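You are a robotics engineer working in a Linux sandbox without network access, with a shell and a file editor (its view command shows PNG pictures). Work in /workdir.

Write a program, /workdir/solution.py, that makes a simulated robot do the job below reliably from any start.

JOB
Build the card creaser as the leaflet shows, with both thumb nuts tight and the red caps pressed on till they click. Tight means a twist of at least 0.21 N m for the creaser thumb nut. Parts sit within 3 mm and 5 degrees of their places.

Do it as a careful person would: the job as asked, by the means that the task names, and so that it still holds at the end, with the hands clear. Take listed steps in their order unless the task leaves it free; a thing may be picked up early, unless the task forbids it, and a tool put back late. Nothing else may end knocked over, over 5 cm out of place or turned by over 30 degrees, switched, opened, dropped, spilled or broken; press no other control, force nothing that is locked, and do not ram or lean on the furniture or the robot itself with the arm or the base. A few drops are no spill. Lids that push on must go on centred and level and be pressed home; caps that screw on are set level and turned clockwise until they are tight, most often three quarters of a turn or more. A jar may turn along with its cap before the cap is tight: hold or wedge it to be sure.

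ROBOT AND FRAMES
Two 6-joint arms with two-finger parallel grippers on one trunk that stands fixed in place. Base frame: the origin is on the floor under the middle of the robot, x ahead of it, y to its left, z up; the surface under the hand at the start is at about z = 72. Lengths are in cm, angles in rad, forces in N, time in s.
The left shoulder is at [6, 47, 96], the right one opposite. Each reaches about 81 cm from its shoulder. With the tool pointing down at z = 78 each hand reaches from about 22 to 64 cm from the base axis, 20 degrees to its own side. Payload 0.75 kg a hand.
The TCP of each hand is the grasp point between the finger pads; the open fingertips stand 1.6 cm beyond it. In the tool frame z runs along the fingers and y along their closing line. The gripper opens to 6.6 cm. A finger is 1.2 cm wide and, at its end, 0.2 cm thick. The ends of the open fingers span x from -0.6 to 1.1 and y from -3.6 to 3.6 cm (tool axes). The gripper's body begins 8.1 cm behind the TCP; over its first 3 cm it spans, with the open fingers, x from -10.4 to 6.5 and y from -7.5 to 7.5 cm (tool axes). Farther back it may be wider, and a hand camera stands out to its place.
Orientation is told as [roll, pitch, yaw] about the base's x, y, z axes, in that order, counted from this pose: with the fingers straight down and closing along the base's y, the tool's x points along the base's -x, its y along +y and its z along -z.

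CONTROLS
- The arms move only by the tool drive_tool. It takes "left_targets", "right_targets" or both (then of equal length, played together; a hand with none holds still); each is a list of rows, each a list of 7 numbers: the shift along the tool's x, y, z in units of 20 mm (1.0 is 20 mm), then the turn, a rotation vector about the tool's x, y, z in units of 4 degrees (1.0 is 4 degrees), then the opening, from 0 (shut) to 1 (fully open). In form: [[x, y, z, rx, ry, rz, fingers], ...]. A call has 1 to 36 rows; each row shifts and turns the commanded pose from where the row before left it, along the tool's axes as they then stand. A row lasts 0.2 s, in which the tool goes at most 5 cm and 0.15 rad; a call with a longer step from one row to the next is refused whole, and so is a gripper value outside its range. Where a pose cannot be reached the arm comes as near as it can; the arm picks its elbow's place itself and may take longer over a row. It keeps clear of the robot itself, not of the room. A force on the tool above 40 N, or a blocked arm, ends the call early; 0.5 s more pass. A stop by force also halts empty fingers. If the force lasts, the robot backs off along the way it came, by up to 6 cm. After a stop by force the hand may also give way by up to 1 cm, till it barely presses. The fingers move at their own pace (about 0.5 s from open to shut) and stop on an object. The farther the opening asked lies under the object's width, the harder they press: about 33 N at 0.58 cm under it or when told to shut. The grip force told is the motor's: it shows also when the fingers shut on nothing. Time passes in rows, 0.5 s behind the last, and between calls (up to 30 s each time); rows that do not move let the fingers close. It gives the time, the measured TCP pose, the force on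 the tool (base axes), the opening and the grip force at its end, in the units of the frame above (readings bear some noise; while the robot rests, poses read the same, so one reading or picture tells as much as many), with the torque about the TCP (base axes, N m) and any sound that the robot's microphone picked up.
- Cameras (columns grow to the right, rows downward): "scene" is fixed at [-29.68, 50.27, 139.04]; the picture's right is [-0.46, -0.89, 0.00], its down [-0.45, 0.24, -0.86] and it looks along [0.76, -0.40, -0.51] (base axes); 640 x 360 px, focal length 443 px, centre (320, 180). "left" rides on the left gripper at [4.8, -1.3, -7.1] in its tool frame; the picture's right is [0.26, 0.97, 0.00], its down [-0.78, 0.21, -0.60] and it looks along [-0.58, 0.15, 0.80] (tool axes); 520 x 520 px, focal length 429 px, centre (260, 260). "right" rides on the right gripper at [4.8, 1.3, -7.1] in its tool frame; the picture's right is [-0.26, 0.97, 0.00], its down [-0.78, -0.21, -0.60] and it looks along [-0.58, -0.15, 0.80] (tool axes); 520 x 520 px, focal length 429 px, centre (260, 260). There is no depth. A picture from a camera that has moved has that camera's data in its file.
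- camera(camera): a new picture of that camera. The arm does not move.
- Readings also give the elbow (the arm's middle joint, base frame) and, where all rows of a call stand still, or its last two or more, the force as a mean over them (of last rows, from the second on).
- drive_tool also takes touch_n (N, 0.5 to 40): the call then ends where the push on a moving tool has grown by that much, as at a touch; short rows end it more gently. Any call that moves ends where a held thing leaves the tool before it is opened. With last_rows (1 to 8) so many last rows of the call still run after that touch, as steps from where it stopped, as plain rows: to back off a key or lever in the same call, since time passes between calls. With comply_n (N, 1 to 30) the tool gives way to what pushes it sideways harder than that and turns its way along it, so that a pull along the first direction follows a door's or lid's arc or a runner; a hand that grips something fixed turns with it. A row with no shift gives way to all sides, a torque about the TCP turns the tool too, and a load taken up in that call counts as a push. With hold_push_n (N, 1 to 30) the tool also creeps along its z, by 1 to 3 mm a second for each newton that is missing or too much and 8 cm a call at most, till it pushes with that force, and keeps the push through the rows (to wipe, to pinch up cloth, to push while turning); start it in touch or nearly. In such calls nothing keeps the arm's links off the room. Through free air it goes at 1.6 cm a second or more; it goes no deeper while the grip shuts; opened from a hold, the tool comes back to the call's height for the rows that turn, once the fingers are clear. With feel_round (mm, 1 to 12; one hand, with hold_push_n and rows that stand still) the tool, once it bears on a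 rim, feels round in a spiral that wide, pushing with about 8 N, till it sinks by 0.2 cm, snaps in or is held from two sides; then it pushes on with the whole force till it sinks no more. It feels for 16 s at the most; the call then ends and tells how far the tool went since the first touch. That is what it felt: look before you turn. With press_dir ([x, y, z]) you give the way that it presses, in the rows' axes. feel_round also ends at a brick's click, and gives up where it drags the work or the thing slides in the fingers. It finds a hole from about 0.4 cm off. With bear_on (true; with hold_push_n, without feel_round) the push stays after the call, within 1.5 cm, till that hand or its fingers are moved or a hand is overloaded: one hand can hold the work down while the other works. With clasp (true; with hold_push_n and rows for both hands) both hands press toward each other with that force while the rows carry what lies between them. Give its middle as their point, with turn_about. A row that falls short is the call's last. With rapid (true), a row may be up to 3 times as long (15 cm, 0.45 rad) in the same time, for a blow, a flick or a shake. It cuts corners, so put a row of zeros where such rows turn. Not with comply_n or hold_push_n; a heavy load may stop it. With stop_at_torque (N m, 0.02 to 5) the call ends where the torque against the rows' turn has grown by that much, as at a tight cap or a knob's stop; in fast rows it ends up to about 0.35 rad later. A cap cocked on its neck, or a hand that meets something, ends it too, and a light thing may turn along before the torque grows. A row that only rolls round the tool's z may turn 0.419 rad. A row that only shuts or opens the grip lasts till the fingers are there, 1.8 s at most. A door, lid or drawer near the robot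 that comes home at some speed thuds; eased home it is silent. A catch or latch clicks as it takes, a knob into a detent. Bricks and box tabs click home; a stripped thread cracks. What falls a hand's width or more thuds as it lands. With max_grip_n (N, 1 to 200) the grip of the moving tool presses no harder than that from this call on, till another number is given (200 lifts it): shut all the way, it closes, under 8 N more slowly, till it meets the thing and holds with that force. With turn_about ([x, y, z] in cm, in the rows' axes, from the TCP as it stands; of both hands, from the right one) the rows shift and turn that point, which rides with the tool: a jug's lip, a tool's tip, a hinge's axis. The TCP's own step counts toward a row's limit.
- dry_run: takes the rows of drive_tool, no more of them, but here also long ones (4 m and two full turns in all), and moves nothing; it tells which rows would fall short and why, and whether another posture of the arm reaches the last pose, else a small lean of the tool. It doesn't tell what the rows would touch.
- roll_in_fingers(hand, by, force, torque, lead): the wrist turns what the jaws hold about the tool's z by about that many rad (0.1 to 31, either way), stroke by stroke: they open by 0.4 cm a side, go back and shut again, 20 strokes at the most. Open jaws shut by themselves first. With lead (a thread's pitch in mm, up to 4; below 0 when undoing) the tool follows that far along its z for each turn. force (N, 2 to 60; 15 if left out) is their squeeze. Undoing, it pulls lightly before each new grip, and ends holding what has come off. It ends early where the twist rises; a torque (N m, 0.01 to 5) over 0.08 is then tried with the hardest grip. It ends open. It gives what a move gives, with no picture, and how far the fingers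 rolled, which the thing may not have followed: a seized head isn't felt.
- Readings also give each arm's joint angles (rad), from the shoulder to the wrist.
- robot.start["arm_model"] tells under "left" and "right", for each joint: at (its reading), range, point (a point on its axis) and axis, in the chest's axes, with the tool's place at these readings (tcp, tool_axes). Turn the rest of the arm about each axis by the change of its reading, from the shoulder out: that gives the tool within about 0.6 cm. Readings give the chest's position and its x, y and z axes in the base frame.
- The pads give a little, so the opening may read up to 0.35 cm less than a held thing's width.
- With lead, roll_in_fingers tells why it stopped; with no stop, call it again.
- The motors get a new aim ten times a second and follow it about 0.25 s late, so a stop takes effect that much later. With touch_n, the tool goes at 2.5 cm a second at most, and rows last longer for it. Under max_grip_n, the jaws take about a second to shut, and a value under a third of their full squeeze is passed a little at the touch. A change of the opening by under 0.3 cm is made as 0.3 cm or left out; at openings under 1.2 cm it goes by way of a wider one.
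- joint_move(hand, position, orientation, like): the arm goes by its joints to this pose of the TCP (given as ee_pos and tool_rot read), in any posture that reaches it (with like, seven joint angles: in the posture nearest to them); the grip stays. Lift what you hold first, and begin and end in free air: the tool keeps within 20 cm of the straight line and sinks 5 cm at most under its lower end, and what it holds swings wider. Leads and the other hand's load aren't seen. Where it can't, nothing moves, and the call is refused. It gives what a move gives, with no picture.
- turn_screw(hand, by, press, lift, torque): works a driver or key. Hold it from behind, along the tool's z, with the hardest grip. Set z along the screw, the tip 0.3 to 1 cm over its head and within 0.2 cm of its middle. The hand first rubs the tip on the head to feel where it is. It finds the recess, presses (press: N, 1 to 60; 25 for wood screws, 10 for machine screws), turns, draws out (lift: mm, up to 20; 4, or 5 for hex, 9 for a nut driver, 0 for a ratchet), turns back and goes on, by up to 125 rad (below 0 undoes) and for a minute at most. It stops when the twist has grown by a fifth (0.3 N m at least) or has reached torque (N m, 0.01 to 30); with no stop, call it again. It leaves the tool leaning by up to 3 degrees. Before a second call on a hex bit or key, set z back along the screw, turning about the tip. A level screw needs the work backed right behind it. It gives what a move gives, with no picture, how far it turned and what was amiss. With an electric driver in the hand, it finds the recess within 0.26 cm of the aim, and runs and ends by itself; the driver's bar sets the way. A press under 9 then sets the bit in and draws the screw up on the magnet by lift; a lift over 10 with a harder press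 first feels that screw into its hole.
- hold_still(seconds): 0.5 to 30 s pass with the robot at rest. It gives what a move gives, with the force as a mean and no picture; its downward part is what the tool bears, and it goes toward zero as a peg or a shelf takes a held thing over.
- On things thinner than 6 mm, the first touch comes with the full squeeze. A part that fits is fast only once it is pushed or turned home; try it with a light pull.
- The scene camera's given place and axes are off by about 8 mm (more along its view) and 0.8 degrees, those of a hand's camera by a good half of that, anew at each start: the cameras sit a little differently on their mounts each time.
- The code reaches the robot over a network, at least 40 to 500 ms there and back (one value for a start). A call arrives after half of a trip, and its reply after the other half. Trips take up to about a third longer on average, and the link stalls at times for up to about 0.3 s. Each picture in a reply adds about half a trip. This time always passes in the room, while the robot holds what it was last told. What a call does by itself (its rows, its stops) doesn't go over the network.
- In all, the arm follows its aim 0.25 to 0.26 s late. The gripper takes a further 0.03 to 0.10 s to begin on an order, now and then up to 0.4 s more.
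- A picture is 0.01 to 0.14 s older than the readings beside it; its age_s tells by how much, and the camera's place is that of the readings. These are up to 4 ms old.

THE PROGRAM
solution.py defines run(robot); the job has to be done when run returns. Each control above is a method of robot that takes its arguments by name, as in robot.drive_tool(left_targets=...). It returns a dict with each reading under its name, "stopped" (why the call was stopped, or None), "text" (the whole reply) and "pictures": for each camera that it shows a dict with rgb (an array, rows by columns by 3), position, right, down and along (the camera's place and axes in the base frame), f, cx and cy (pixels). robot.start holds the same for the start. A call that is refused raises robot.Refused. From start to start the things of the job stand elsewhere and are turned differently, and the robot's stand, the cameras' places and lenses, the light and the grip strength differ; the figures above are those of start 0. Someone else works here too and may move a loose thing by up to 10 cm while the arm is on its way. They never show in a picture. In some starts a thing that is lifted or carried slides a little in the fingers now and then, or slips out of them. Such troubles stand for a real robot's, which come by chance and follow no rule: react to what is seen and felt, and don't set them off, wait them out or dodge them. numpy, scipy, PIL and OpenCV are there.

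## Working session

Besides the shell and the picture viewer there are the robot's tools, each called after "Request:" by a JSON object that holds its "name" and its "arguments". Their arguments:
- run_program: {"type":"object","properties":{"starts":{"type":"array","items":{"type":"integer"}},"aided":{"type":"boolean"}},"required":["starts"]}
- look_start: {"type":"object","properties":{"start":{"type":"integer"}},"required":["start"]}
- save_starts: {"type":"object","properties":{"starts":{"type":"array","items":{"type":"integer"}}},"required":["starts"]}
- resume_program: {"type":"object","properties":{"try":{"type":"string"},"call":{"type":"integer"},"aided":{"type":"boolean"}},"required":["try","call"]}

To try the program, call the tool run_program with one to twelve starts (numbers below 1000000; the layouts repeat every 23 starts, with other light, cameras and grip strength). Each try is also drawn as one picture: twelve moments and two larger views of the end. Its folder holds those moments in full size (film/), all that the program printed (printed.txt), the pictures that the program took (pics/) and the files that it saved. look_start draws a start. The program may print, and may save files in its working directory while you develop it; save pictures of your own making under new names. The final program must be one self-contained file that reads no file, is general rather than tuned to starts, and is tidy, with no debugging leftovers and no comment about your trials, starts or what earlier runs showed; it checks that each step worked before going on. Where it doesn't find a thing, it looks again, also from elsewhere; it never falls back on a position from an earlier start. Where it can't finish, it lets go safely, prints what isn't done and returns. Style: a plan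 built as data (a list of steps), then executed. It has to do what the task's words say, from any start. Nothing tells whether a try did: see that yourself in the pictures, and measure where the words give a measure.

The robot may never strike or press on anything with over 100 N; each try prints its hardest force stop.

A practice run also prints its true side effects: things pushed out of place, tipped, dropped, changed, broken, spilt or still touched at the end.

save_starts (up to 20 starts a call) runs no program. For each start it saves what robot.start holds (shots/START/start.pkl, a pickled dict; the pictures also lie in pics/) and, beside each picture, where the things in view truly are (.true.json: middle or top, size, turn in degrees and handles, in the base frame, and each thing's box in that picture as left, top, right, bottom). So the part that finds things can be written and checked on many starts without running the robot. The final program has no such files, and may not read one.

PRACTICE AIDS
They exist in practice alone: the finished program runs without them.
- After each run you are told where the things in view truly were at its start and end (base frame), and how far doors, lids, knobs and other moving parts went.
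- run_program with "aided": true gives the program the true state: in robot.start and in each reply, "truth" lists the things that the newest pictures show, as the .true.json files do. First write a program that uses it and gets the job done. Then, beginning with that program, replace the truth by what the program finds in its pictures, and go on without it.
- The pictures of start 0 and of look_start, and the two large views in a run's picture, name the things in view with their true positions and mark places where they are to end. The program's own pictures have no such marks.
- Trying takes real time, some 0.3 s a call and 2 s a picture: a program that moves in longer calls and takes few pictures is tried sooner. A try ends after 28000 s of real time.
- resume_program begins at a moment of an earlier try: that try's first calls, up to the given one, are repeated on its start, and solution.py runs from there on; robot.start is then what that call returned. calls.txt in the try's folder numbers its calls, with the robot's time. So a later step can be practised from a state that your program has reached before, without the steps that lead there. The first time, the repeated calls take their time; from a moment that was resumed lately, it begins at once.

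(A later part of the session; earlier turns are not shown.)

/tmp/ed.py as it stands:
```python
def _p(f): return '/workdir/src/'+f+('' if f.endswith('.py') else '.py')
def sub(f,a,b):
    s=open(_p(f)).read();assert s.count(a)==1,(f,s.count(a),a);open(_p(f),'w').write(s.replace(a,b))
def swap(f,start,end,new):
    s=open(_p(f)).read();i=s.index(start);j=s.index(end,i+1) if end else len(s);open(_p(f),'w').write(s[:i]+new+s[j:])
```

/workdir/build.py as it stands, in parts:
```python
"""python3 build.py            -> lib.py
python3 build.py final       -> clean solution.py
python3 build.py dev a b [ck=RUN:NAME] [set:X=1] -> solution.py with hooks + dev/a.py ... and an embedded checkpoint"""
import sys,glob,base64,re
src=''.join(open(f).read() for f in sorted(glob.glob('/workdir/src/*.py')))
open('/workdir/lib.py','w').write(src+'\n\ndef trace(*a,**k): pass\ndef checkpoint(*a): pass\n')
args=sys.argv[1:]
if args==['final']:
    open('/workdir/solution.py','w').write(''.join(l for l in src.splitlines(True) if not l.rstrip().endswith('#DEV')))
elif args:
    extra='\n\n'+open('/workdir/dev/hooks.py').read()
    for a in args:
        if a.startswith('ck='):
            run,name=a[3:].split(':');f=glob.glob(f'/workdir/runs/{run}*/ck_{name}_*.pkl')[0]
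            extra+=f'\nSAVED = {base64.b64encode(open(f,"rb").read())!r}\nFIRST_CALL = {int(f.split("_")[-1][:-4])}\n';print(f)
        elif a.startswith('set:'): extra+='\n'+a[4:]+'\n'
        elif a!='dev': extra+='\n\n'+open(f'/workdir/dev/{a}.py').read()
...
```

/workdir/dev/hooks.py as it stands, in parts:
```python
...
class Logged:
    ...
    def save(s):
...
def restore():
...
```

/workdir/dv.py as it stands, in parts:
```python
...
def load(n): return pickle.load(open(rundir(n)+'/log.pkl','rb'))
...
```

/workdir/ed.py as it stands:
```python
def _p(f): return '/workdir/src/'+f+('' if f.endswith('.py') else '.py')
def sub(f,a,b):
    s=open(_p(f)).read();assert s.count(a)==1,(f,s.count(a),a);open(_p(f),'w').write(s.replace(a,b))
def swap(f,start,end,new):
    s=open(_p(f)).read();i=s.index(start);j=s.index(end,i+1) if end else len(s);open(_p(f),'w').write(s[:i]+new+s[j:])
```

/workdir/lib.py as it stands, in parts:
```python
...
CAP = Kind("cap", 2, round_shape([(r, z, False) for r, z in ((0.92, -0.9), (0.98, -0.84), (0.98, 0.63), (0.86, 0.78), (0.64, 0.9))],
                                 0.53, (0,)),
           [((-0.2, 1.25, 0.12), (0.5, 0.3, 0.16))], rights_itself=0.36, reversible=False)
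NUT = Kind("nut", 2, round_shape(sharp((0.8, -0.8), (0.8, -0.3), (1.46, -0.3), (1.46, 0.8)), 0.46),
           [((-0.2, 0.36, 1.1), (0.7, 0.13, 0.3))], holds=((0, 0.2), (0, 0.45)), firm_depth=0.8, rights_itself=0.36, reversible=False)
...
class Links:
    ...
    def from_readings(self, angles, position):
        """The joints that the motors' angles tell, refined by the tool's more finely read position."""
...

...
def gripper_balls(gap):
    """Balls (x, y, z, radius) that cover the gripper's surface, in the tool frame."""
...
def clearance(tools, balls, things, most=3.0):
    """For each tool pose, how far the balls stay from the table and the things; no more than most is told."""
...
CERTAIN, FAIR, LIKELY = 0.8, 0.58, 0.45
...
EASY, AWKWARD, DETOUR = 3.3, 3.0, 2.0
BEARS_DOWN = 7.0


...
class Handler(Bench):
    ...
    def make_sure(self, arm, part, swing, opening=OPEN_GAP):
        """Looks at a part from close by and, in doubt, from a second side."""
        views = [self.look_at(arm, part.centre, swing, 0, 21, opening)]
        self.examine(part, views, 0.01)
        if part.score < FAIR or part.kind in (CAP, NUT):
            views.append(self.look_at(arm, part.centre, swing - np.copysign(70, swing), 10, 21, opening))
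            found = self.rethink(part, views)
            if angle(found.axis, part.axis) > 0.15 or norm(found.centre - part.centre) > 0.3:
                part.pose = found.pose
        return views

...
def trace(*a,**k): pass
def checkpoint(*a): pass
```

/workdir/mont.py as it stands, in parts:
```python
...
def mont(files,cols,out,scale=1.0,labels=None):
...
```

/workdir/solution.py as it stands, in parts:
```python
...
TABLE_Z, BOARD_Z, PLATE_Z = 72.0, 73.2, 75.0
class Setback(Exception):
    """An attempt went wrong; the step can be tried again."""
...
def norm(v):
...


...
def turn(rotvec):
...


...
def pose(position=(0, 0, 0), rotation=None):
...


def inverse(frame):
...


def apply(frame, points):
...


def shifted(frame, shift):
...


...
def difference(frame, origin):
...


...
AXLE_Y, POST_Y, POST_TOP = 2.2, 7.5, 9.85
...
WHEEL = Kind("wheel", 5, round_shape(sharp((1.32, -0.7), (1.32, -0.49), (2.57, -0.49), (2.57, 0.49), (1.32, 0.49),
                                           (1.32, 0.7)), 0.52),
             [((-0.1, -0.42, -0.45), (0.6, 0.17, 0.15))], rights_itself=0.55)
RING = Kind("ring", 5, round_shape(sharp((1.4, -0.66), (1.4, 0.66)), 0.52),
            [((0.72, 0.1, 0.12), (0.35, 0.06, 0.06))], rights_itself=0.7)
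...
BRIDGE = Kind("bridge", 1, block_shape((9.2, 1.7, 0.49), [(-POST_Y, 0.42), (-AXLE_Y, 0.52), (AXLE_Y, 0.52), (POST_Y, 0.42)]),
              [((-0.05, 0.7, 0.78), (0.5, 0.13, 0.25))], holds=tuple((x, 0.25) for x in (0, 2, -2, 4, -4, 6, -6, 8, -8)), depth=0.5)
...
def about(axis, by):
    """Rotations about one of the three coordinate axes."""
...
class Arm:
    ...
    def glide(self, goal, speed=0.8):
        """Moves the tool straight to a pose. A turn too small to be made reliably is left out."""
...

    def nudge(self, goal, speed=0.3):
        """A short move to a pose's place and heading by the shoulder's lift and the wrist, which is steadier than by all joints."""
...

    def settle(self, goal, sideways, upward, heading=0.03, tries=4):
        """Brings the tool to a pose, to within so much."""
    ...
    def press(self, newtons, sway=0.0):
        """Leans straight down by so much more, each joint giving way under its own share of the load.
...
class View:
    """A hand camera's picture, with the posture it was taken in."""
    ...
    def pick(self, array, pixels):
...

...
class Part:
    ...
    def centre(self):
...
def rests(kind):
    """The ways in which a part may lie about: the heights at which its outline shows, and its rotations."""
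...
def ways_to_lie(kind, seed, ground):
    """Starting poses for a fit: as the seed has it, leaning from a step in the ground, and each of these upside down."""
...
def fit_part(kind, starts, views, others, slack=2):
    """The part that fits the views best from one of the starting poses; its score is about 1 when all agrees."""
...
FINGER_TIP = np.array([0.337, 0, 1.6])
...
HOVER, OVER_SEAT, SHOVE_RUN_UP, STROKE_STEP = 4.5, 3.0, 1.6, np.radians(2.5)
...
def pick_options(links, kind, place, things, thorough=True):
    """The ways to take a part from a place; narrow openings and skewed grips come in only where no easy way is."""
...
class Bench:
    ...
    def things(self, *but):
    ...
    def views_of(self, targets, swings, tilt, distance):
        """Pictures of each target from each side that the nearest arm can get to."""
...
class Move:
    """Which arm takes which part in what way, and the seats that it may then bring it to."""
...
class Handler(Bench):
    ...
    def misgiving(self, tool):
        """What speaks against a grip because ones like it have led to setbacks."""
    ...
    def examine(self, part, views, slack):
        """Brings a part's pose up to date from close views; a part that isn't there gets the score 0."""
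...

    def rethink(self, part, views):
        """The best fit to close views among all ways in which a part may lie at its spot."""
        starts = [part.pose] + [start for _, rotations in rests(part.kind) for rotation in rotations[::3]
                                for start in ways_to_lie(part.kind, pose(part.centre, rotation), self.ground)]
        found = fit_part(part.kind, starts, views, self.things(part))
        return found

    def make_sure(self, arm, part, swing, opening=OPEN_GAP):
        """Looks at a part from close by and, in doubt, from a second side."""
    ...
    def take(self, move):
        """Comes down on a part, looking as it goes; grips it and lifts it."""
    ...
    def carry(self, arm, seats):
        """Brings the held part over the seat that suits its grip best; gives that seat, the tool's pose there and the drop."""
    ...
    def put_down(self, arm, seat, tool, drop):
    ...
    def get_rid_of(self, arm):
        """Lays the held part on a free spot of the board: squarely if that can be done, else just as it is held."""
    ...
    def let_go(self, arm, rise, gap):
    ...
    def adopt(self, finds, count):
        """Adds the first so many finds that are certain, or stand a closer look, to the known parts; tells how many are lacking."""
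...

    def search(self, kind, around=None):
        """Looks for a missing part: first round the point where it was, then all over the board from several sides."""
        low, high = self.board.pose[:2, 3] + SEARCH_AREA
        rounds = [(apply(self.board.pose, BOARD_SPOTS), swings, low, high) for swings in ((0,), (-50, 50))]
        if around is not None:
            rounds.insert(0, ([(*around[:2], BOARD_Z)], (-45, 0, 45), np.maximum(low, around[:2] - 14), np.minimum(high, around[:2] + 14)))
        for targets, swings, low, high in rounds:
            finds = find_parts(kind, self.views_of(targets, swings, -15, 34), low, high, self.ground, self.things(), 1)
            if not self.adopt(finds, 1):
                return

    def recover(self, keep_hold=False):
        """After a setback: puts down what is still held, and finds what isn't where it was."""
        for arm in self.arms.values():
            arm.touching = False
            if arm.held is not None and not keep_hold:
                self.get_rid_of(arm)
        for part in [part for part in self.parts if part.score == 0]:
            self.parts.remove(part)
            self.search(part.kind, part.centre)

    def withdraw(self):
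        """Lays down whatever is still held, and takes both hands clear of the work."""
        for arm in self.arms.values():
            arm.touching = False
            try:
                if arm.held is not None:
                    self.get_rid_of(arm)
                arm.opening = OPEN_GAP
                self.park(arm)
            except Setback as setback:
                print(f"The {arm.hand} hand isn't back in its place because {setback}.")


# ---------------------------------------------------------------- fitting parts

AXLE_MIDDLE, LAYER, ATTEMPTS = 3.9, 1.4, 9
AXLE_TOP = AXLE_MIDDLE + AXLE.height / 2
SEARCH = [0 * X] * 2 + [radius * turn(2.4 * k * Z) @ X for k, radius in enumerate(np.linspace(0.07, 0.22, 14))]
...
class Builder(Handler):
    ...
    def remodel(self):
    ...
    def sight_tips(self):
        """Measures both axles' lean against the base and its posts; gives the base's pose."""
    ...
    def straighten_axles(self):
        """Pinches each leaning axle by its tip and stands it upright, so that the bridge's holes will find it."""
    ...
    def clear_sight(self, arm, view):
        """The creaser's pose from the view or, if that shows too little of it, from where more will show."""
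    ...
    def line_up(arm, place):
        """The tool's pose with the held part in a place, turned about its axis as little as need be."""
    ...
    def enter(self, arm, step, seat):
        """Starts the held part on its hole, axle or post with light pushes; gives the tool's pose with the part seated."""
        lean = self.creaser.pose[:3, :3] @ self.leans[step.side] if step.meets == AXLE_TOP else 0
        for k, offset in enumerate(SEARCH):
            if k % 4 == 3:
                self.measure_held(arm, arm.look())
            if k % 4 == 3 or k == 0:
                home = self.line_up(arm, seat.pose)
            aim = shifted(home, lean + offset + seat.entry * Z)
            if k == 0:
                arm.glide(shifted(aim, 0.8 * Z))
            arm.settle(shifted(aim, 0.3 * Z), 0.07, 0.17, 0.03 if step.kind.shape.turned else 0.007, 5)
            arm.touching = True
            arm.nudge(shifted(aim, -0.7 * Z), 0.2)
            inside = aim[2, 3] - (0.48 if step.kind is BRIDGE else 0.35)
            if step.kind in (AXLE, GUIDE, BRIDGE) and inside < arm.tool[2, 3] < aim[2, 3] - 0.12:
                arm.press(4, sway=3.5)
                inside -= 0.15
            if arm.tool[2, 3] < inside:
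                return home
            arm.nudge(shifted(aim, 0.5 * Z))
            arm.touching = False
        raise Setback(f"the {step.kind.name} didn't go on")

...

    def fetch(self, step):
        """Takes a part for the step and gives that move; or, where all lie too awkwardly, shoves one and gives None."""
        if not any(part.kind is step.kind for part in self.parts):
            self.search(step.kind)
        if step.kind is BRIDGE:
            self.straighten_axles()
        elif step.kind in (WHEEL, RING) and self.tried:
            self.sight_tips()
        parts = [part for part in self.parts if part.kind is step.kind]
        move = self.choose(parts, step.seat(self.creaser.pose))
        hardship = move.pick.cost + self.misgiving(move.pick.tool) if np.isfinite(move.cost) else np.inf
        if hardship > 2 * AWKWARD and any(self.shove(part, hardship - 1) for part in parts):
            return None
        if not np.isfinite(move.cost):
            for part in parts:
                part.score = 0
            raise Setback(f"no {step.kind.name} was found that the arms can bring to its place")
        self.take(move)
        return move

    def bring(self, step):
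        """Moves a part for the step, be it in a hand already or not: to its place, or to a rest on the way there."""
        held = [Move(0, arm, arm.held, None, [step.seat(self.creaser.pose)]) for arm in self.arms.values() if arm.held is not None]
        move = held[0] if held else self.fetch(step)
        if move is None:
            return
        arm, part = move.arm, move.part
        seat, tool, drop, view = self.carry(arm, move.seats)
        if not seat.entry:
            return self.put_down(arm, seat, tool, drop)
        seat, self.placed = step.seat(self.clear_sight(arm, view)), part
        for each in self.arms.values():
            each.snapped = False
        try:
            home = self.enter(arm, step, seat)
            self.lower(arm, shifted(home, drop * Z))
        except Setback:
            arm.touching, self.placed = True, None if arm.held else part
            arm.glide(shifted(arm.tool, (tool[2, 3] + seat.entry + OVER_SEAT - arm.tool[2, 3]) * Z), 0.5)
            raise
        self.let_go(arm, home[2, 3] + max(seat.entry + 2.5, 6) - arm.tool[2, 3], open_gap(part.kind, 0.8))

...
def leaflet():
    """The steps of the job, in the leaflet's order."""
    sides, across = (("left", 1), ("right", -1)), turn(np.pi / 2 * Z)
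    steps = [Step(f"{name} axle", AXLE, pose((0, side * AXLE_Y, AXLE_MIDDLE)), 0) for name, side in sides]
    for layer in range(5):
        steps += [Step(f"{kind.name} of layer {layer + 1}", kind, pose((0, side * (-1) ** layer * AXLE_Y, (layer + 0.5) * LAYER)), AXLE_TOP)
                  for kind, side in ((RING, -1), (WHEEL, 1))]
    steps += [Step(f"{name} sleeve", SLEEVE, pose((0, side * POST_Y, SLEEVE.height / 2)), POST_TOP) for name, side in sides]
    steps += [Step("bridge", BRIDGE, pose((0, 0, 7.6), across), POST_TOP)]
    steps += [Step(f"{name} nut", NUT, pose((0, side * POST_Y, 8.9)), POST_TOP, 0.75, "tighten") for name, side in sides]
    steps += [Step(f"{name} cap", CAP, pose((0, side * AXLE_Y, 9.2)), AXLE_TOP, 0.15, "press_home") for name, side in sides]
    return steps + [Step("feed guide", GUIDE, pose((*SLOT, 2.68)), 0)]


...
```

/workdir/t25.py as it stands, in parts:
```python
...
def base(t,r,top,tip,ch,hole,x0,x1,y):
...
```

```bash
cd /workdir; export OMP_NUM_THREADS=1; cat > /tmp/e47.py <<'E'
import sys; sys.path.insert(0,'/workdir')
from ed import *
sub('n_handle','''        """The best fit to close views among all ways in which a part may lie at its spot."""
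        starts = [part.pose] + [start for _, rotations in rests(part.kind) for rotation in rotations[::3]
                                for start in ways_to_lie(part.kind, pose(part.centre, rotation), self.ground)]
        found = fit_part(part.kind, starts, views, self.things(part))
        trace("rethink", found.score, difference(found.pose, part.pose), shape=part.shape, pose=found.pose)  #DEV
        return found
''','''        """Fits a part to close views as it was thought to lie or, if that is clearly better, in another way at its spot."""
        starts = [start for _, rotations in rests(part.kind) for rotation in rotations[::3]
                  for start in ways_to_lie(part.kind, pose(part.centre, rotation), self.ground)]
        kept, other = (fit_part(part.kind, poses, views, self.things(part)) for poses in ([part.pose], starts))
        trace("rethink", kept.score, other.score, difference(other.pose, part.pose))  #DEV
        return other if other.score > kept.score + 0.02 else kept
''')
sub('p_build','AXLE_MIDDLE, LAYER, ATTEMPTS = 3.9, 1.4, 9\n','AXLE_MIDDLE, LAYER, ATTEMPTS = 3.9, 1.4, 11\nALOFT, ACROSS = PLATE_Z + 5, about(2, np.pi / 2)\n')
sub('p_build','''    sides, across = (("left", 1), ("right", -1)), turn(np.pi / 2 * Z)\n''','''    sides = ("left", 1), ("right", -1)\n''')
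sub('p_build','pose((0, 0, 7.6), across)','pose((0, 0, 7.6), ACROSS)')
sub('p_build','''    def fetch(self, step):
        """Takes a part for the step and gives that move; or, where all lie too awkwardly, shoves one and gives None."""
        if not any(part.kind is step.kind for part in self.parts):
            self.search(step.kind)
        if step.kind is BRIDGE:
            self.straighten_axles()
        elif step.kind in (WHEEL, RING) and self.tried:
            self.sight_tips()
        parts = [part for part in self.parts if part.kind is step.kind]
''','''    def search(self, kind, around=None):
        """Looks for a missing part; for the bridge, unless it was lost low down, first on the posts."""
        if kind is BRIDGE and (around is None or around[2] > ALOFT):
            starts = [self.creaser.pose @ pose((POST_TOP + above) * Z, about(0, tilt) @ ACROSS)
                      for above in (0.4, -0.2, -0.8, -1.4, -2) for tilt in np.linspace(-0.16, 0.16, 5)]
            views = self.views_of([apply(self.creaser.pose, POST_TOP * Z)], (-40, 40), 0, 26)
            found = fit_part(kind, starts, views, self.things())
            trace("aloft", found.score, difference(found.pose, self.creaser.pose @ pose(rotation=ACROSS)))  #DEV
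            if not self.adopt([found], 1):
                return
        super().search(kind, around)

    def unhook(self, bridge):
        """Takes a bridge that hangs on the posts by its lower end, where a pull doesn't wedge it, and lays it down."""
        end = min(apply(bridge.pose, np.array([X, -X]) * POST_Y), key=lambda end: end[2])
        moves = [Move(pick.cost + self.misgiving(pick.tool) + 2 * norm(apply(pick.tool, FINGER_TIP) - end), arm, bridge, pick)
                 for arm in self.arms.values() for pick in pick_options(arm.links, BRIDGE, bridge.pose, self.things(bridge))]
        if not moves:
            raise Setback("the bridge hangs where it can't be gripped")
        move = min(moves, key=lambda move: move.cost)
        trace("== unhook", move.cost, move.arm.hand, apply(move.pick.tool, FINGER_TIP) - end)  #DEV
        self.take(move)
        self.get_rid_of(move.arm)

    def fetch(self, step):
        """Takes a part for the step and gives that move; or, where one must first be shoved or unhooked, does so and gives None."""
        if not any(part.kind is step.kind for part in self.parts):
            self.search(step.kind)
        parts = [part for part in self.parts if part.kind is step.kind]
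        if step.kind is BRIDGE and parts:
            if parts[0].centre[2] > ALOFT:
                return self.unhook(parts[0])
            self.straighten_axles()
        elif step.kind in (WHEEL, RING) and self.tried:
            self.sight_tips()
''')
sub('p_build','''            arm.touching, self.placed = True, None if arm.held else part
            arm.glide(shifted(arm.tool, (tool[2, 3] + seat.entry + OVER_SEAT - arm.tool[2, 3]) * Z), 0.5)
            raise
''','''            arm.touching = True
            try:
                arm.glide(shifted(arm.tool, (tool[2, 3] + seat.entry + OVER_SEAT - arm.tool[2, 3]) * Z), 0.5)
            finally:
                self.placed = None if arm.held else part
            raise
''')
E
python3 /tmp/e47.py && python3 build.py && cat > dev/x17.py <<'E'
def run(robot):
    robot = Logged(robot)
    try:
        b = restore(); steps = leaflet(); b.fitted = steps[:2]; b.remodel(); b.tried = []
        step = steps[14]
        for _ in range(4):
            move = b.fetch(step)
            if move is None: continue
            arm, part = move.arm, move.part
            seat, tool, drop, view = b.carry(arm, move.seats)
            if seat.entry: break
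            b.put_down(arm, seat, tool, drop)
        seat = step.seat(b.clear_sight(arm, view))
        home = b.line_up(arm, seat.pose)
        grip = apply(inverse(b.creaser.pose), apply(home, FINGER_TIP))
        side = np.sign(grip[1]); post = apply(b.creaser.pose, np.array([0, side * POST_Y, 0]))
        home = pose(post, about(2, 0.045)) @ pose(-post) @ home
        aim = shifted(home, seat.entry * Z)
        arm.glide(shifted(aim, 0.8 * Z)); arm.settle(shifted(aim, 0.3 * Z), 0.07, 0.17, 0.007, 5)
        arm.touching = True
        arm.nudge(shifted(aim, -0.7 * Z), 0.2); arm.press(4, sway=3.5); trace('grip', grip, 'down', difference(arm.tool, aim), arm.force)
        for k in (2, 4):
            arm.glide(shifted(arm.tool, -0.8 * Z), 0.5); arm.press(k, sway=3.5); arm.press(-k); trace('down', difference(arm.tool, aim), arm.force)
        b.let_go(arm, 6, 4.2); part.score = 0
        checkpoint(b, 'hung')
        b.recover(); bridge = [p for p in b.parts if p.kind is BRIDGE]
        print('found', [(p.centre, p.score) for p in bridge])
        for _ in range(3):
            if not bridge or bridge[0].centre[2] < ALOFT: break
            try: b.fetch(step)
            except Setback as e:
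                print('setback', e); b.recover()
            bridge = [p for p in b.parts if p.kind is BRIDGE]
            print('now', [(p.centre, p.score) for p in bridge])
    except Exception:
        _tb.print_exc(limit=-3); trace(_tb.format_exc())
    finally:
        robot.save()
E
python3 build.py dev x17 ck=044_start68:axles; python3 -c "import ast;ast.parse(open('solution.py').read())"
```

```text
/workdir/runs/044_start68/ck_axles_139.pkl
```

Request:
{"name": "resume_program", "arguments": {"try": "044_start68", "call": 139}}

```text
start 68: the program ran to its end; ended at 443 s after 50 calls; force stops 0; side effects: none; picture: runs/047_start68/film.png
truly, at the start (base frame, cm): steel axle middle [51.0, -16.5, 79.0], turned -90.0 degrees; steel axle middle [51.0, -22.5, 79.0], turned -90.0 degrees; creasing wheel middle [29.7, 36.8, 73.9], turned 139.0 degrees; spacer ring middle [43.1, 40.8, 73.4], turned 16.0 degrees; creasing wheel middle [28.5, 26.4, 73.9], turned 165.0 degrees; spacer ring middle [56.2, 31.8, 73.9], turned -44.0 degrees; creasing wheel middle [58.1, 9.1, 73.7], turned -157.0 degrees; spacer ring middle [41.3, 28.4, 73.9], turned -122.0 degrees; creasing wheel middle [47.7, 27.4, 73.9], turned -91.0 degrees; spacer ring middle [55.7, 19.8, 73.9], turned 102.0 degrees; creasing wheel middle [28.5, 12.5, 73.9], turned 94.0 degrees; post sleeve middle [44.8, -17.6, 76.8], turned -106.0 degrees; post sleeve middle [56.9, -4.3, 76.8], turned 19.0 degrees; bridge plate middle [51.5, 1.0, 73.7], turned -90.0 degrees; feed guide middle [51.0, -29.0, 77.8], turned -90.0 degrees; creaser thumb nut middle [28.8, -23.3, 74.0], turned 164.0 degrees
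truly, at the end (base frame, cm): steel axle middle [40.5, -0.2, 78.9], turned -45.0 degrees; steel axle middle [40.6, 4.1, 78.9], turned -60.0 degrees; spacer ring middle [43.1, 40.8, 73.4], turned 16.0 degrees; creasing wheel middle [28.5, 26.4, 73.9], turned 165.0 degrees; spacer ring middle [56.2, 31.8, 73.9], turned -44.0 degrees; creasing wheel middle [58.1, 9.1, 73.7], turned -157.0 degrees; spacer ring middle [41.3, 28.4, 73.9], turned -122.0 degrees; creasing wheel middle [47.7, 27.4, 73.9], turned -91.0 degrees; spacer ring middle [55.7, 19.8, 73.9], turned 102.0 degrees; creasing wheel middle [28.5, 12.5, 73.9], turned 94.0 degrees; spacer ring middle [26.6, 4.5, 73.4], turned -129.0 degrees; post sleeve middle [44.8, -17.6, 76.8], turned -106.0 degrees; post sleeve middle [56.9, -4.3, 76.8], turned 19.0 degrees; bridge plate middle [41.4, 2.1, 84.7], turned -83.0 degrees; feed guide middle [50.8, -29.2, 77.8], turned -90.0 degrees; creaser thumb nut middle [28.8, -23.3, 74.0], turned 164.0 degrees
found [(array([41.37,  2.43, 84.76]), np.float64(0.865199886910188))]
setback the bridge lies otherwise than it seemed to
now [(array([41.35,  2.63, 73.51]), np.float64(0.5699727490037567))]
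```

```bash
cd /workdir; cut -c1-170 runs/047_start68/trace.txt | tail -22; ls runs/047_start68 | tr '\n' ' '; python3 - <<'E'
import glob
from mont import mont
fs=sorted(glob.glob('runs/047_start68/pics/*_[lr]*.png'),key=lambda f:int(f.split('/')[-1].split('_')[0]))[-5:]
mont(fs,5,'v/f47.png',0.7,[f.split('/')[-1][:-4] for f in fs])
E
```

```text
143 331s creaser 0.82 379 [ 0.04 -0.   -0.01 -0.    0.   -0.  ]
143 331s tip 1 0.58 83 0.96 [ 0.03 -0.02]
143 331s tip -1 0.61 79 1.00 [ 0.04 -0.05]
143 331s == bridge 1.38 left 20.19 1
146 337s examine bridge 1.03 [-0.01  0.01  0.03  0.    0.   -0.  ]
149 341s examine bridge 1.00 [-0.03 -0.   -0.01 -0.    0.01 -0.  ]
154 355s at pick [-0.01 -0.1   0.1  -0.   -0.   -0.01] [-0.6  1.1 -1.9]
155 357s gripped 3.34 32.30 [ 0.04 -0.15  0.17 -0.   -0.   -0.  ]
158 362s held 3.34 0.92 415 [-0.02 -0.01 -0.03  0.01 -0.   -0.01]
158 362s seat 0.18 2.74 0.00 0.00 20.26
161 368s held 3.34 0.92 415 [ 0.   -0.   -0.    0.01  0.   -0.  ]
161 368s creaser 0.88 73 [ 0.04 -0.04  0.   -0.    0.   -0.  ]
164 374s creaser 0.79 110 [ 0.03 -0.    0.   -0.    0.   -0.01]
169 392s grip [0.07 3.78 7.59] down [ 0.09 -0.03 -0.74  0.01  0.    0.01] [-0.1  1.   8.1]
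172 401s down [ 0.26 -0.04 -0.77  0.    0.01  0.04] [-6.6  8.7 12.4]
175 411s down [ 0.41 -0.01 -0.82 -0.01  0.01  0.07] [-4.4  5.6 12.7]
183 427s aloft 0.87 [ 1.    0.11  9.76 -0.06  0.2   0.11]
183 427s == unhook 2.39 left [-0.09  0.31 -0.23]
186 436s examine bridge 0.57 [ 0.32 -0.39 -0.81 -0.01 -0.27  0.02]
189 442s rethink 0.40 0.48 [ -0.33   0.59 -10.44  -0.62   0.03  -3.01]
calls.txt ck_hung_177.pkl film film.png log.pkl pics printed.txt solution.py trace.txt 
```

View /workdir/v/f47.png

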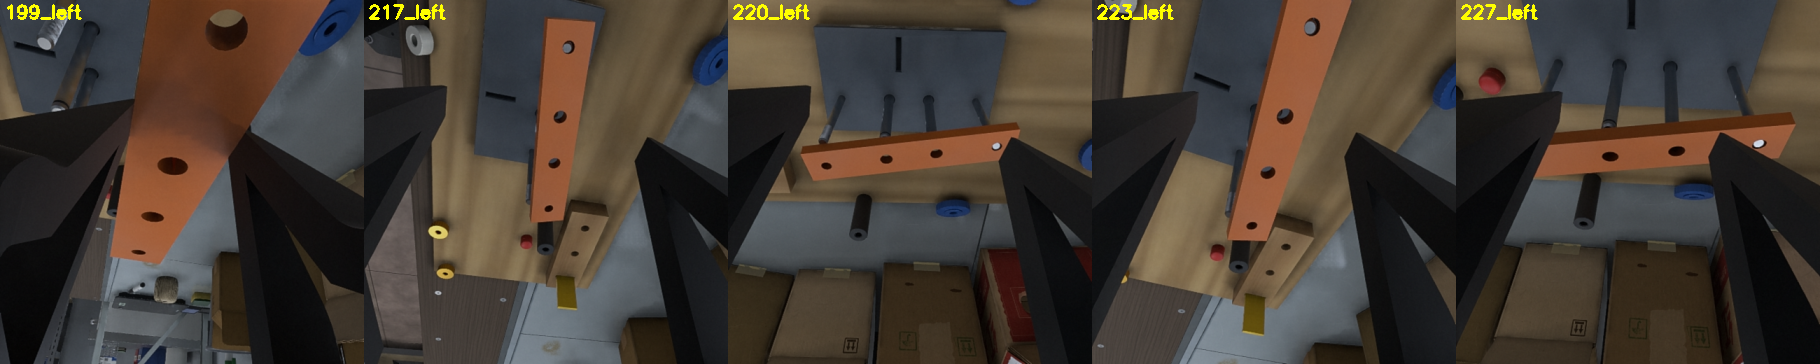

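```bash
cd /workdir; export OMP_NUM_THREADS=1; cat > /tmp/e48.py <<'E'
import sys; sys.path.insert(0,'/workdir')
from ed import *
sub('n_handle','''    def rethink(self, part, views):
''','''    def guesses_for(self, part):
        """The ways in which a part may lie at its spot."""
        return [start for _, rotations in rests(part.kind) for rotation in rotations[::3]
                for start in ways_to_lie(part.kind, pose(part.centre, rotation), self.ground)]

    def rethink(self, part, views):
''')
sub('n_handle','''        starts = [start for _, rotations in rests(part.kind) for rotation in rotations[::3]
                  for start in ways_to_lie(part.kind, pose(part.centre, rotation), self.ground)]
        kept, other = (fit_part(part.kind, poses, views, self.things(part)) for poses in ([part.pose], starts))
''','''        kept, other = (fit_part(part.kind, starts, views, self.things(part)) for starts in ([part.pose], self.guesses_for(part)))
''')
swap('p_build','    def search(self, kind, around=None):','    def unhook','''    def guesses_for(self, part):
        """A bridge high over the base hangs on the posts: at some height, sloping and swung about one of them."""
        if part.kind is not BRIDGE or part.centre[2] < ALOFT:
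            return super().guesses_for(part)
        swings = [pose(side * POST_Y * Y, about(2, yaw)) @ pose(-side * POST_Y * Y) for side in (1, -1) for yaw in (0.07, -0.07)]
        return [self.creaser.pose @ swing @ pose((POST_TOP + above) * Z, about(0, slope) @ ACROSS)
                for swing in [pose(), *swings] for above in (0.2, -0.7, -1.6) for slope in (0, 0.12, -0.12)]

    def search(self, kind, around=None):
        """Looks for a missing part; for the bridge, unless it was lost low down, first on the posts."""
        if kind is BRIDGE and (around is None or around[2] > ALOFT):
            bridge = Part(BRIDGE, self.creaser.pose @ pose(POST_TOP * Z, ACROSS))
            if not self.adopt([self.rethink(bridge, self.views_of([bridge.centre], (-40, 40), 0, 26))], 1):
                return
        super().search(kind, around)

''')
E
python3 /tmp/e48.py && python3 build.py && python3 build.py dev x17 ck=047_start68:hung && cp solution.py /tmp/sol_dev.py && cat > /tmp/t90.py <<'E'
import sys,json,cv2,time,types
m=types.ModuleType('m');sys.modules['m']=m;exec(compile(open('/tmp/sol_dev.py').read(),'s','exec'),m.__dict__)
import pickle,io,base64,numpy as np
class U(pickle.Unpickler):
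    def persistent_load(s,n): return m.__dict__.get(n)
    def find_class(s,mod,name): return m.__dict__[name] if name in m.__dict__ and not mod.startswith(('numpy','builtins')) else super().find_class(mod,name)
b=U(io.BytesIO(base64.b64decode(m.SAVED))).load()
m.trace=lambda *a,**k: print(*[round(x,2) if isinstance(x,float) else x for x in a])
arm=b.arms['left'];arm.gap=6.6
def view(n,gap=6.6):
    p=json.load(open(f'/workdir/runs/047_start68/pics/{n}_left.json'));p['rgb']=cv2.imread(f'/workdir/runs/047_start68/pics/{n}_left.png')[...,::-1].copy();arm.gap=gap;return m.View(p,arm)
b.parts=[p for p in b.parts if p.kind is not m.BRIDGE]
def show(t,p): print(t,round(p.score,2),m.difference(p.pose,b.creaser.pose@m.pose(rotation=m.ACROSS)),p.centre)
br=m.Part(m.BRIDGE,b.creaser.pose@m.pose(m.POST_TOP*m.Z,m.ACROSS))
t=time.time();f=b.rethink(br,[view(217),view(220)]);show('far',f);print(time.time()-t)
g=b.rethink(br,[view(223,5.2),view(227,5.2)]);show('near',g)
b.parts.append(f);b.examine(f,[view(223,5.2)],0.01);show('exam',f)
show('rethink',b.rethink(f,[view(223,5.2),view(227,5.2)]))
E
python3 /tmp/t90.py
```

```text
/workdir/runs/047_start68/ck_hung_177.pkl
rethink 0.34 0.86 [ 1.    0.12 -0.1  -0.06  0.2   0.11]
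far 0.86 [ 1.    0.12  9.75 -0.06  0.2   0.11] [41.36  2.43 84.75]
2.617462158203125
rethink 0.05 0.81 [ 0.99  0.14 -0.09 -0.06  0.2   0.11]
near 0.81 [ 0.99  0.14  9.76 -0.06  0.2   0.11] [41.35  2.45 84.76]
examine bridge 0.57 [ 0.32 -0.39 -0.81 -0.01 -0.27  0.02]
exam 0.57 [ 1.32 -0.28  8.94 -0.09 -0.07  0.12] [41.68  2.03 83.94]
rethink 0.4 0.81 [-0.33  0.41  0.82  0.01  0.27 -0.02]
rethink 0.81 [ 0.99  0.14  9.76 -0.06  0.2   0.11] [41.35  2.45 84.76]
```

```bash
cd /workdir; export OMP_NUM_THREADS=1; cat > /tmp/e49.py <<'E'
import sys; sys.path.insert(0,'/workdir')
from ed import *
sub('n_handle','if part.score < FAIR or part.kind in (CAP, NUT):','if part.score < FAIR or part.kind in (CAP, NUT) or part.centre[2] > ALOFT:')
sub('n_handle','BEARS_DOWN = 7.0\n','BEARS_DOWN, ALOFT = 7.0, PLATE_Z + 5\n')
sub('p_build','ALOFT, ACROSS = PLATE_Z + 5, about(2, np.pi / 2)\n','ACROSS = about(2, np.pi / 2)\n')
E
python3 /tmp/e49.py && cat > dev/x18.py <<'E'
def run(robot):
    robot = Logged(robot)
    try:
        b = restore(); steps = leaflet(); b.fitted = steps[:2]; b.remodel(); b.tried = []
        step = steps[14]
        b.recover(); bridge = [p for p in b.parts if p.kind is BRIDGE]
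        print('found', [(p.centre, p.score) for p in bridge])
        for _ in range(3):
            if not bridge or bridge[0].centre[2] < ALOFT: break
            try: b.fetch(step)
            except Setback as e:
                print('setback', e); b.recover()
            bridge = [p for p in b.parts if p.kind is BRIDGE]
            print('now', [(p.centre, p.score) for p in bridge])
    except Exception:
        _tb.print_exc(limit=-3); trace(_tb.format_exc())
    finally:
        robot.save()
E
python3 build.py dev x18 ck=047_start68:hung
```

```text
/workdir/runs/047_start68/ck_hung_177.pkl
```

Request:
{"name": "resume_program", "arguments": {"try": "047_start68", "call": 177}}

```text
start 68: the program ran to its end; ended at 515 s after 36 calls; force stops 0; side effects: red box tape was pushed out of place; picture: runs/048_start68/film.png
truly, at the start (base frame, cm): steel axle middle [51.0, -16.5, 79.0], turned -90.0 degrees; steel axle middle [51.0, -22.5, 79.0], turned -90.0 degrees; creasing wheel middle [29.7, 36.8, 73.9], turned 139.0 degrees; spacer ring middle [43.1, 40.8, 73.4], turned 16.0 degrees; creasing wheel middle [28.5, 26.4, 73.9], turned 165.0 degrees; spacer ring middle [56.2, 31.8, 73.9], turned -44.0 degrees; creasing wheel middle [58.1, 9.1, 73.7], turned -157.0 degrees; spacer ring middle [41.3, 28.4, 73.9], turned -122.0 degrees; creasing wheel middle [47.7, 27.4, 73.9], turned -91.0 degrees; spacer ring middle [55.7, 19.8, 73.9], turned 102.0 degrees; creasing wheel middle [28.5, 12.5, 73.9], turned 94.0 degrees; post sleeve middle [44.8, -17.6, 76.8], turned -106.0 degrees; post sleeve middle [56.9, -4.3, 76.8], turned 19.0 degrees; bridge plate middle [51.5, 1.0, 73.7], turned -90.0 degrees; feed guide middle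 [51.0, -29.0, 77.8], turned -90.0 degrees; creaser thumb nut middle [28.8, -23.3, 74.0], turned 164.0 degrees
truly, at the end (base frame, cm): steel axle middle [40.5, -0.2, 78.9], turned -45.0 degrees; steel axle middle [40.5, 4.2, 78.9], turned -60.0 degrees; creasing wheel middle [29.7, 36.8, 73.9], turned 139.0 degrees; spacer ring middle [43.1, 40.8, 73.4], turned 16.0 degrees; creasing wheel middle [28.5, 26.4, 73.9], turned 165.0 degrees; creasing wheel middle [58.1, 9.1, 73.7], turned -157.0 degrees; spacer ring middle [41.3, 28.4, 73.9], turned -122.0 degrees; creasing wheel middle [47.7, 27.4, 73.9], turned -91.0 degrees; spacer ring middle [55.7, 19.8, 73.9], turned 102.0 degrees; creasing wheel middle [28.5, 12.5, 73.9], turned 94.0 degrees; spacer ring middle [26.6, 4.5, 73.4], turned -129.0 degrees; post sleeve middle [44.8, -17.6, 76.8], turned -106.0 degrees; post sleeve middle [56.9, -4.3, 76.8], turned 19.0 degrees; bridge plate middle [41.4, 19.0, 73.7], turned 179.0 degrees; feed guide middle [50.8, -29.2, 77.8], turned -90.0 degrees; creaser thumb nut middle [28.8, -23.3, 74.0], turned 164.0 degrees
found [(array([41.36,  2.44, 84.76]), np.float64(0.8895531180634316))]
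setback the bridge lies otherwise than it seemed to
now [(array([41.36,  2.45, 84.76]), np.float64(0.6132744659890661))]
now [(array([41.15, 19.3 , 73.69]), np.float64(0.9852910876290412))]
```

```bash
cd /workdir; cut -c1-150 runs/048_start68/trace.txt | tail -22; python3 build.py final; python3 chk.py solution.py; diff /tmp/solution_046.py solution.py; awk 'length>140' solution.py | wc -l
```

```text
183 427s rethink 0.34 0.89 [ 1.    0.13 -0.09 -0.06  0.2   0.11]
183 427s == unhook 2.39 left [-0.09  0.31 -0.23]
186 436s examine bridge 0.61 [ 0.32 -0.41 -0.84 -0.01 -0.27  0.02]
189 443s rethink 0.39 0.92 [-0.33  0.42  0.84 -0.18 -0.26 -3.12]
189 443s == unhook 2.66 left [-0.11  0.48 -0.27]
192 455s examine bridge 1.00 [ 0.01 -0.08  0.05 -0.    0.02  0.  ]
195 463s rethink 1.02 1.03 [ 0.01  0.05 -0.02  0.01 -0.02  0.  ]
198 476s examine bridge 0.99 [ 0.09  0.   -0.03  0.01 -0.02 -0.  ]
200 482s at pick [-0.03 -0.02 -0.1   0.    0.01 -0.  ] [-1.6  1.6  1. ]
201 484s gripped 3.36 32.60 [ 0.02 -0.12 -0.08  0.    0.01 -0.01]
204 489s held 3.36 0.82 188 [-0.01 -0.    0.06  0.01 -0.   -0.  ]
204 489s seat 1.04 0.00 0 0.00 0.68
207 502s held 3.36 0.81 238 [ 0.03  0.    0.01  0.03 -0.01  0.  ]
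211 511s put [ 0.13  0.01  0.12 -0.01  0.01  0.  ] [-4.5  3.4  3.2]
unknown attrs []
unused ['run'] ['run', 'press_home', 'residuals', 'tighten', 'worth', 'aim', 'unpack', 'apart']
1483c1483
< BEARS_DOWN = 7.0
---
> BEARS_DOWN, ALOFT = 7.0, PLATE_Z + 5
1585a1586,1590
>     def guesses_for(self, part):
>         """The ways in which a part may lie at its spot."""
>         return [start for _, rotations in rests(part.kind) for rotation in rotations[::3]
>                 for start in ways_to_lie(part.kind, pose(part.centre, rotation), self.ground)]
> 
1587,1591c1592,1594
<         """The best fit to close views among all ways in which a part may lie at its spot."""
<         starts = [part.pose] + [start for _, rotations in rests(part.kind) for rotation in rotations[::3]
<                                 for start in ways_to_lie(part.kind, pose(part.centre, rotation), self.ground)]
<         found = fit_part(part.kind, starts, views, self.things(part))
<         return found
---
>         """Fits a part to close views as it was thought to lie or, if that is clearly better, in another way at its spot."""
>         kept, other = (fit_part(part.kind, starts, views, self.things(part)) for starts in ([part.pose], self.guesses_for(part)))
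>         return other if other.score > kept.score + 0.02 else kept
1597c1600
<         if part.score < FAIR or part.kind in (CAP, NUT):
---
>         if part.score < FAIR or part.kind in (CAP, NUT) or part.centre[2] > ALOFT:
1759c1762,1763
< AXLE_MIDDLE, LAYER, ATTEMPTS = 3.9, 1.4, 9
---
> AXLE_MIDDLE, LAYER, ATTEMPTS = 3.9, 1.4, 11
> ACROSS = about(2, np.pi / 2)
1957a1962,1988
>     def guesses_for(self, part):
>         """A bridge high over the base hangs on the posts: at some height, sloping and swung about one of them."""
>         if part.kind is not BRIDGE or part.centre[2] < ALOFT:
>             return super().guesses_for(part)
>         swings = [pose(side * POST_Y * Y, about(2, yaw)) @ pose(-side * POST_Y * Y) for side in (1, -1) for yaw in (0.07, -0.07)]
>         return [self.creaser.pose @ swing @ pose((POST_TOP + above) * Z, about(0, slope) @ ACROSS)
>                 for swing in [pose(), *swings] for above in (0.2, -0.7, -1.6) for slope in (0, 0.12, -0.12)]
> 
>     def search(self, kind, around=None):
>         """Looks for a missing part; for the bridge, unless it was lost low down, first on the posts."""
>         if kind is BRIDGE and (around is None or around[2] > ALOFT):
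>             bridge = Part(BRIDGE, self.creaser.pose @ pose(POST_TOP * Z, ACROSS))
>             if not self.adopt([self.rethink(bridge, self.views_of([bridge.centre], (-40, 40), 0, 26))], 1):
>                 return
>         super().search(kind, around)
> 
>     def unhook(self, bridge):
>         """Takes a bridge that hangs on the posts by its lower end, where a pull doesn't wedge it, and lays it down."""
>         end = min(apply(bridge.pose, np.array([X, -X]) * POST_Y), key=lambda end: end[2])
>         moves = [Move(pick.cost + self.misgiving(pick.tool) + 2 * norm(apply(pick.tool, FINGER_TIP) - end), arm, bridge, pick)
>                  for arm in self.arms.values() for pick in pick_options(arm.links, BRIDGE, bridge.pose, self.things(bridge))]
>         if not moves:
>             raise Setback("the bridge hangs where it can't be gripped")
>         move = min(moves, key=lambda move: move.cost)
>         self.take(move)
>         self.get_rid_of(move.arm)
> 
1959c1990
<         """Takes a part for the step and gives that move; or, where all lie too awkwardly, shoves one and gives None."""
---
>         """Takes a part for the step and gives that move; or, where one must first be shoved or unhooked, does so and gives None."""
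1962c1993,1996
<         if step.kind is BRIDGE:
---
>         parts = [part for part in self.parts if part.kind is step.kind]
>         if step.kind is BRIDGE and parts:
>             if parts[0].centre[2] > ALOFT:
>                 return self.unhook(parts[0])
1966d1999
<         parts = [part for part in self.parts if part.kind is step.kind]
1995,1996c2028,2032
<             arm.touching, self.placed = True, None if arm.held else part
<             arm.glide(shifted(arm.tool, (tool[2, 3] + seat.entry + OVER_SEAT - arm.tool[2, 3]) * Z), 0.5)
---
>             arm.touching = True
>             try:
>                 arm.glide(shifted(arm.tool, (tool[2, 3] + seat.entry + OVER_SEAT - arm.tool[2, 3]) * Z), 0.5)
>             finally:
>                 self.placed = None if arm.held else part
2180c2216
<     sides, across = (("left", 1), ("right", -1)), turn(np.pi / 2 * Z)
---
>     sides = ("left", 1), ("right", -1)
2186c2222
<     steps += [Step("bridge", BRIDGE, pose((0, 0, 7.6), across), POST_TOP)]
---
>     steps += [Step("bridge", BRIDGE, pose((0, 0, 7.6), ACROSS), POST_TOP)]
0
```

```bash
cd /workdir; export OMP_NUM_THREADS=1; grep -n -B1 -A3 "^BACKDROP\|^PLATFORM\|^ANYTHING" solution.py | cut -c1-200; python3 - <<'E'
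import json,glob,pickle,numpy as np
for f in glob.glob('shots/*/pics/*scene.true.json')+glob.glob('shots/*/*scene.true.json'):
    s=int(f.split('/')[1])
    if s%23==22:
        t=json.load(open(f)); t=t['things'] if isinstance(t,dict) else t
        for x in t:
            if any(w in x['name'] for w in ('tape','carton','box','base','leaflet')): print(s,{k:v for k,v in x.items() if k!='box'})
        break
log,notes=pickle.load(open('runs/048_start68/log.pkl','rb'))
for k,(n,a,r) in enumerate(log):
    if n=='drive_tool' and k>20: print(177+k,len(a.get('left_targets',a.get('right_targets'))),r['left_ee_pos'],r['left_tool_rot'],r['left_elbow'],r.get('heard'))
E
```

```text
1342-                     (-110, -10, 26), (-20, -30, 22))
1343:BACKDROP = Shape(blocks=[((30.5, -90, -3), (60, 11, 26)), ((26.5, 11, -3), (60, 48, 26)), ((21.8, 11, 11), (27, 35, 19.5)),
1344-                         ((12, 48, -3), (60, 90, 26))])
1345-WORK_AREA, SEARCH_AREA = np.array([(-17, -47), (23, 47)]), np.array([(-22, -49), (29, 49)])
1346-BOARD_SPOTS = np.array(list(itertools.product((-7, 14), (-37, -13, 13, 37), [BOARD_Z - PLATE_Z])))
1347:PLATFORM = Shape(blocks=[((-30, -90, 0), (19.2, 90, 81.7))])
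1348:ANYTHING = Shape(blocks=[((10, -90, 0), (100, 90, 86))])
1349-
1350-
1351-class Bench:
199 13 [40.65, 9.95, 86.64] [0.189, 0.059, 1.759] [23.2, 31.09, 115.7] None
200 8 [40.63, 9.98, 85.6] [0.192, 0.054, 1.758] [23.41, 30.9, 115.31] None
201 2 [40.58, 9.96, 85.57] [0.194, 0.054, 1.756] [23.41, 30.9, 115.31] None
202 18 [40.54, 10.11, 89.18] [0.199, 0.037, 1.763] [22.91, 31.3, 116.1] None
205 34 [49.54, 18.1, 78.54] [-0.021, -0.031, 0.047] [27.11, 33.0, 113.11] None
208 9 [49.59, 18.63, 75.7] [0.021, -0.016, 0.052] [27.99, 32.4, 111.41] None
209 7 [49.69, 18.53, 75.1] [0.018, -0.016, 0.054] [28.21, 32.19, 110.99] None
210 4 [49.7, 18.51, 75.09] [0.012, -0.012, 0.056] [28.19, 32.29, 110.99] None
211 4 [49.7, 18.5, 75.08] [0.012, -0.012, 0.056] [28.3, 32.29, 110.9] None
212 2 [49.57, 18.37, 74.94] [0.012, -0.009, 0.052] [28.3, 32.22, 110.9] None
213 10 [49.26, 18.51, 79.02] [0.017, 0.003, 0.054] [27.21, 32.89, 112.9] None
```

View /workdir/runs/048_start68/film.png

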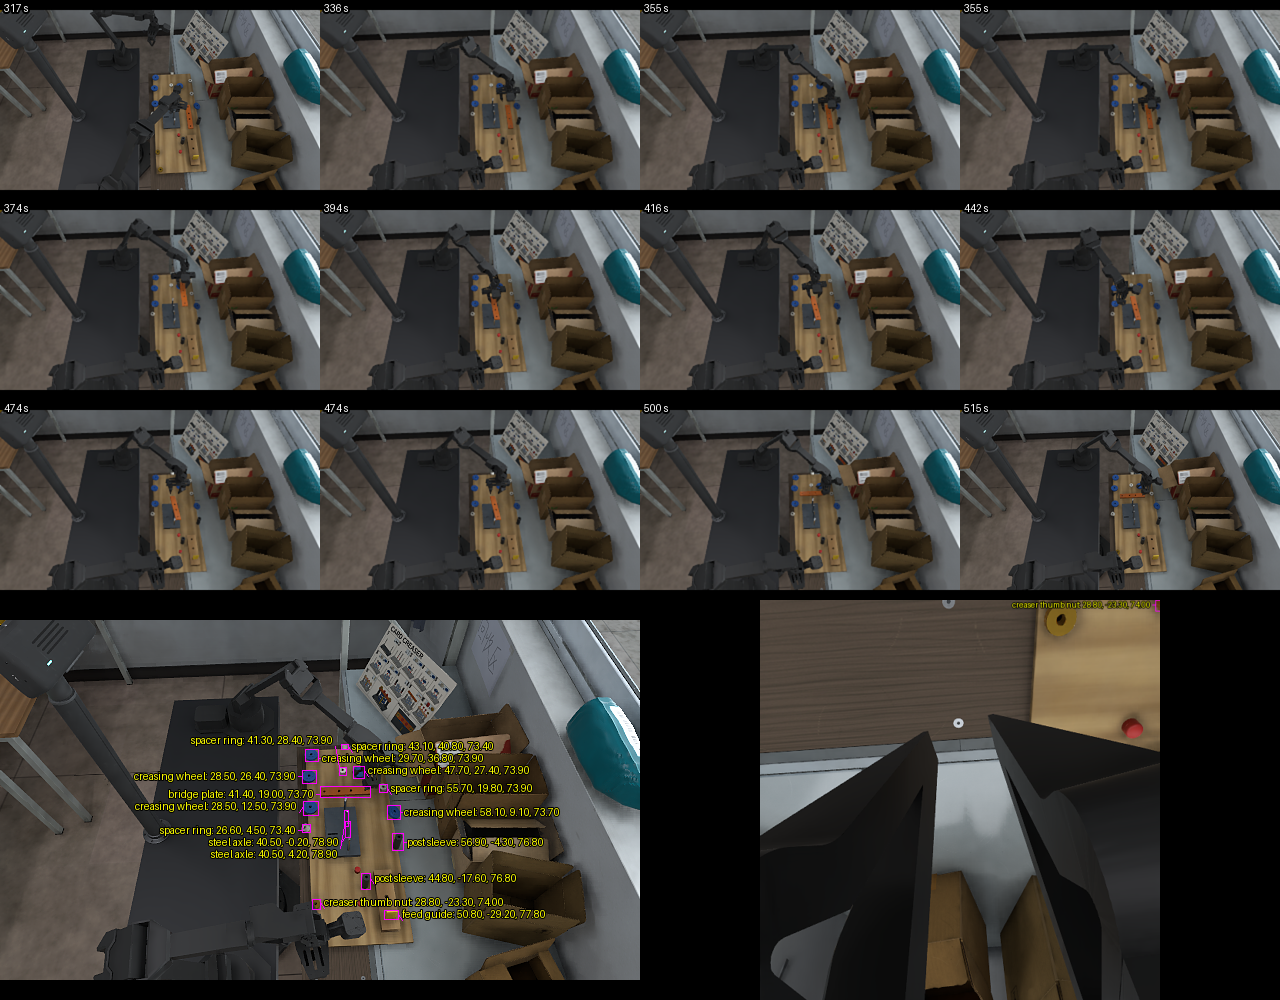

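```bash
cd /workdir; export OMP_NUM_THREADS=1; ls runs/048_start68/film | tr '\n' ' '; python3 - <<'E'
import glob,cv2
from mont import mont
fs=sorted(glob.glob('runs/048_start68/film/*.png'))[-3:]
mont([cv2.imread(f)[30:230,280:560] for f in fs],3,'v/f48.png',2.2,[f.split('/')[-1] for f in fs])
E
cat > /tmp/t91.py <<'E'
exec(open('/tmp/t90.py').read().split("arm=b.arms")[0])
log,notes=pickle.load(open('/workdir/runs/048_start68/log.pkl','rb'))
arm=b.arms['left'];r0=log[204-177][2];n,a,r=log[205-177]
j=arm.links.from_readings(r0['left_joint angles'],r0['left_ee_pos'])+arm.offset;t=arm.links.tool(j);ts=[]
for row in np.array(a['left_targets']):
    t=t@m.pose(row[:3]*2,m.turn(row[3:6]*np.radians(4)));ts.append(t)
ts=np.array(ts);back=[x for x in b.fixed if x.shape is m.BACKDROP];print(b.base[:3,3])
print(m.clearance(ts,m.gripper_balls(3.4),back,9).round(1));print(ts[::3,:3,3])
E
python3 /tmp/t91.py
```

```text
00_317s.png 01_336s.png 02_355s.png 03_355s.png 04_374s.png 05_394s.png 06_416s.png 07_442s.png 08_474s.png 09_474s.png 10_500s.png 11_515s.png Traceback (most recent call last):
  File "/tmp/t91.py", line 4, in <module>
    j=arm.links.from_readings(r0['left_joint angles'],r0['left_ee_pos'])+arm.offset;t=arm.links.tool(j);ts=[]
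                              ~~^^^^^^^^^^^^^^^^^^^^^
KeyError: 'left_joint angles'
```

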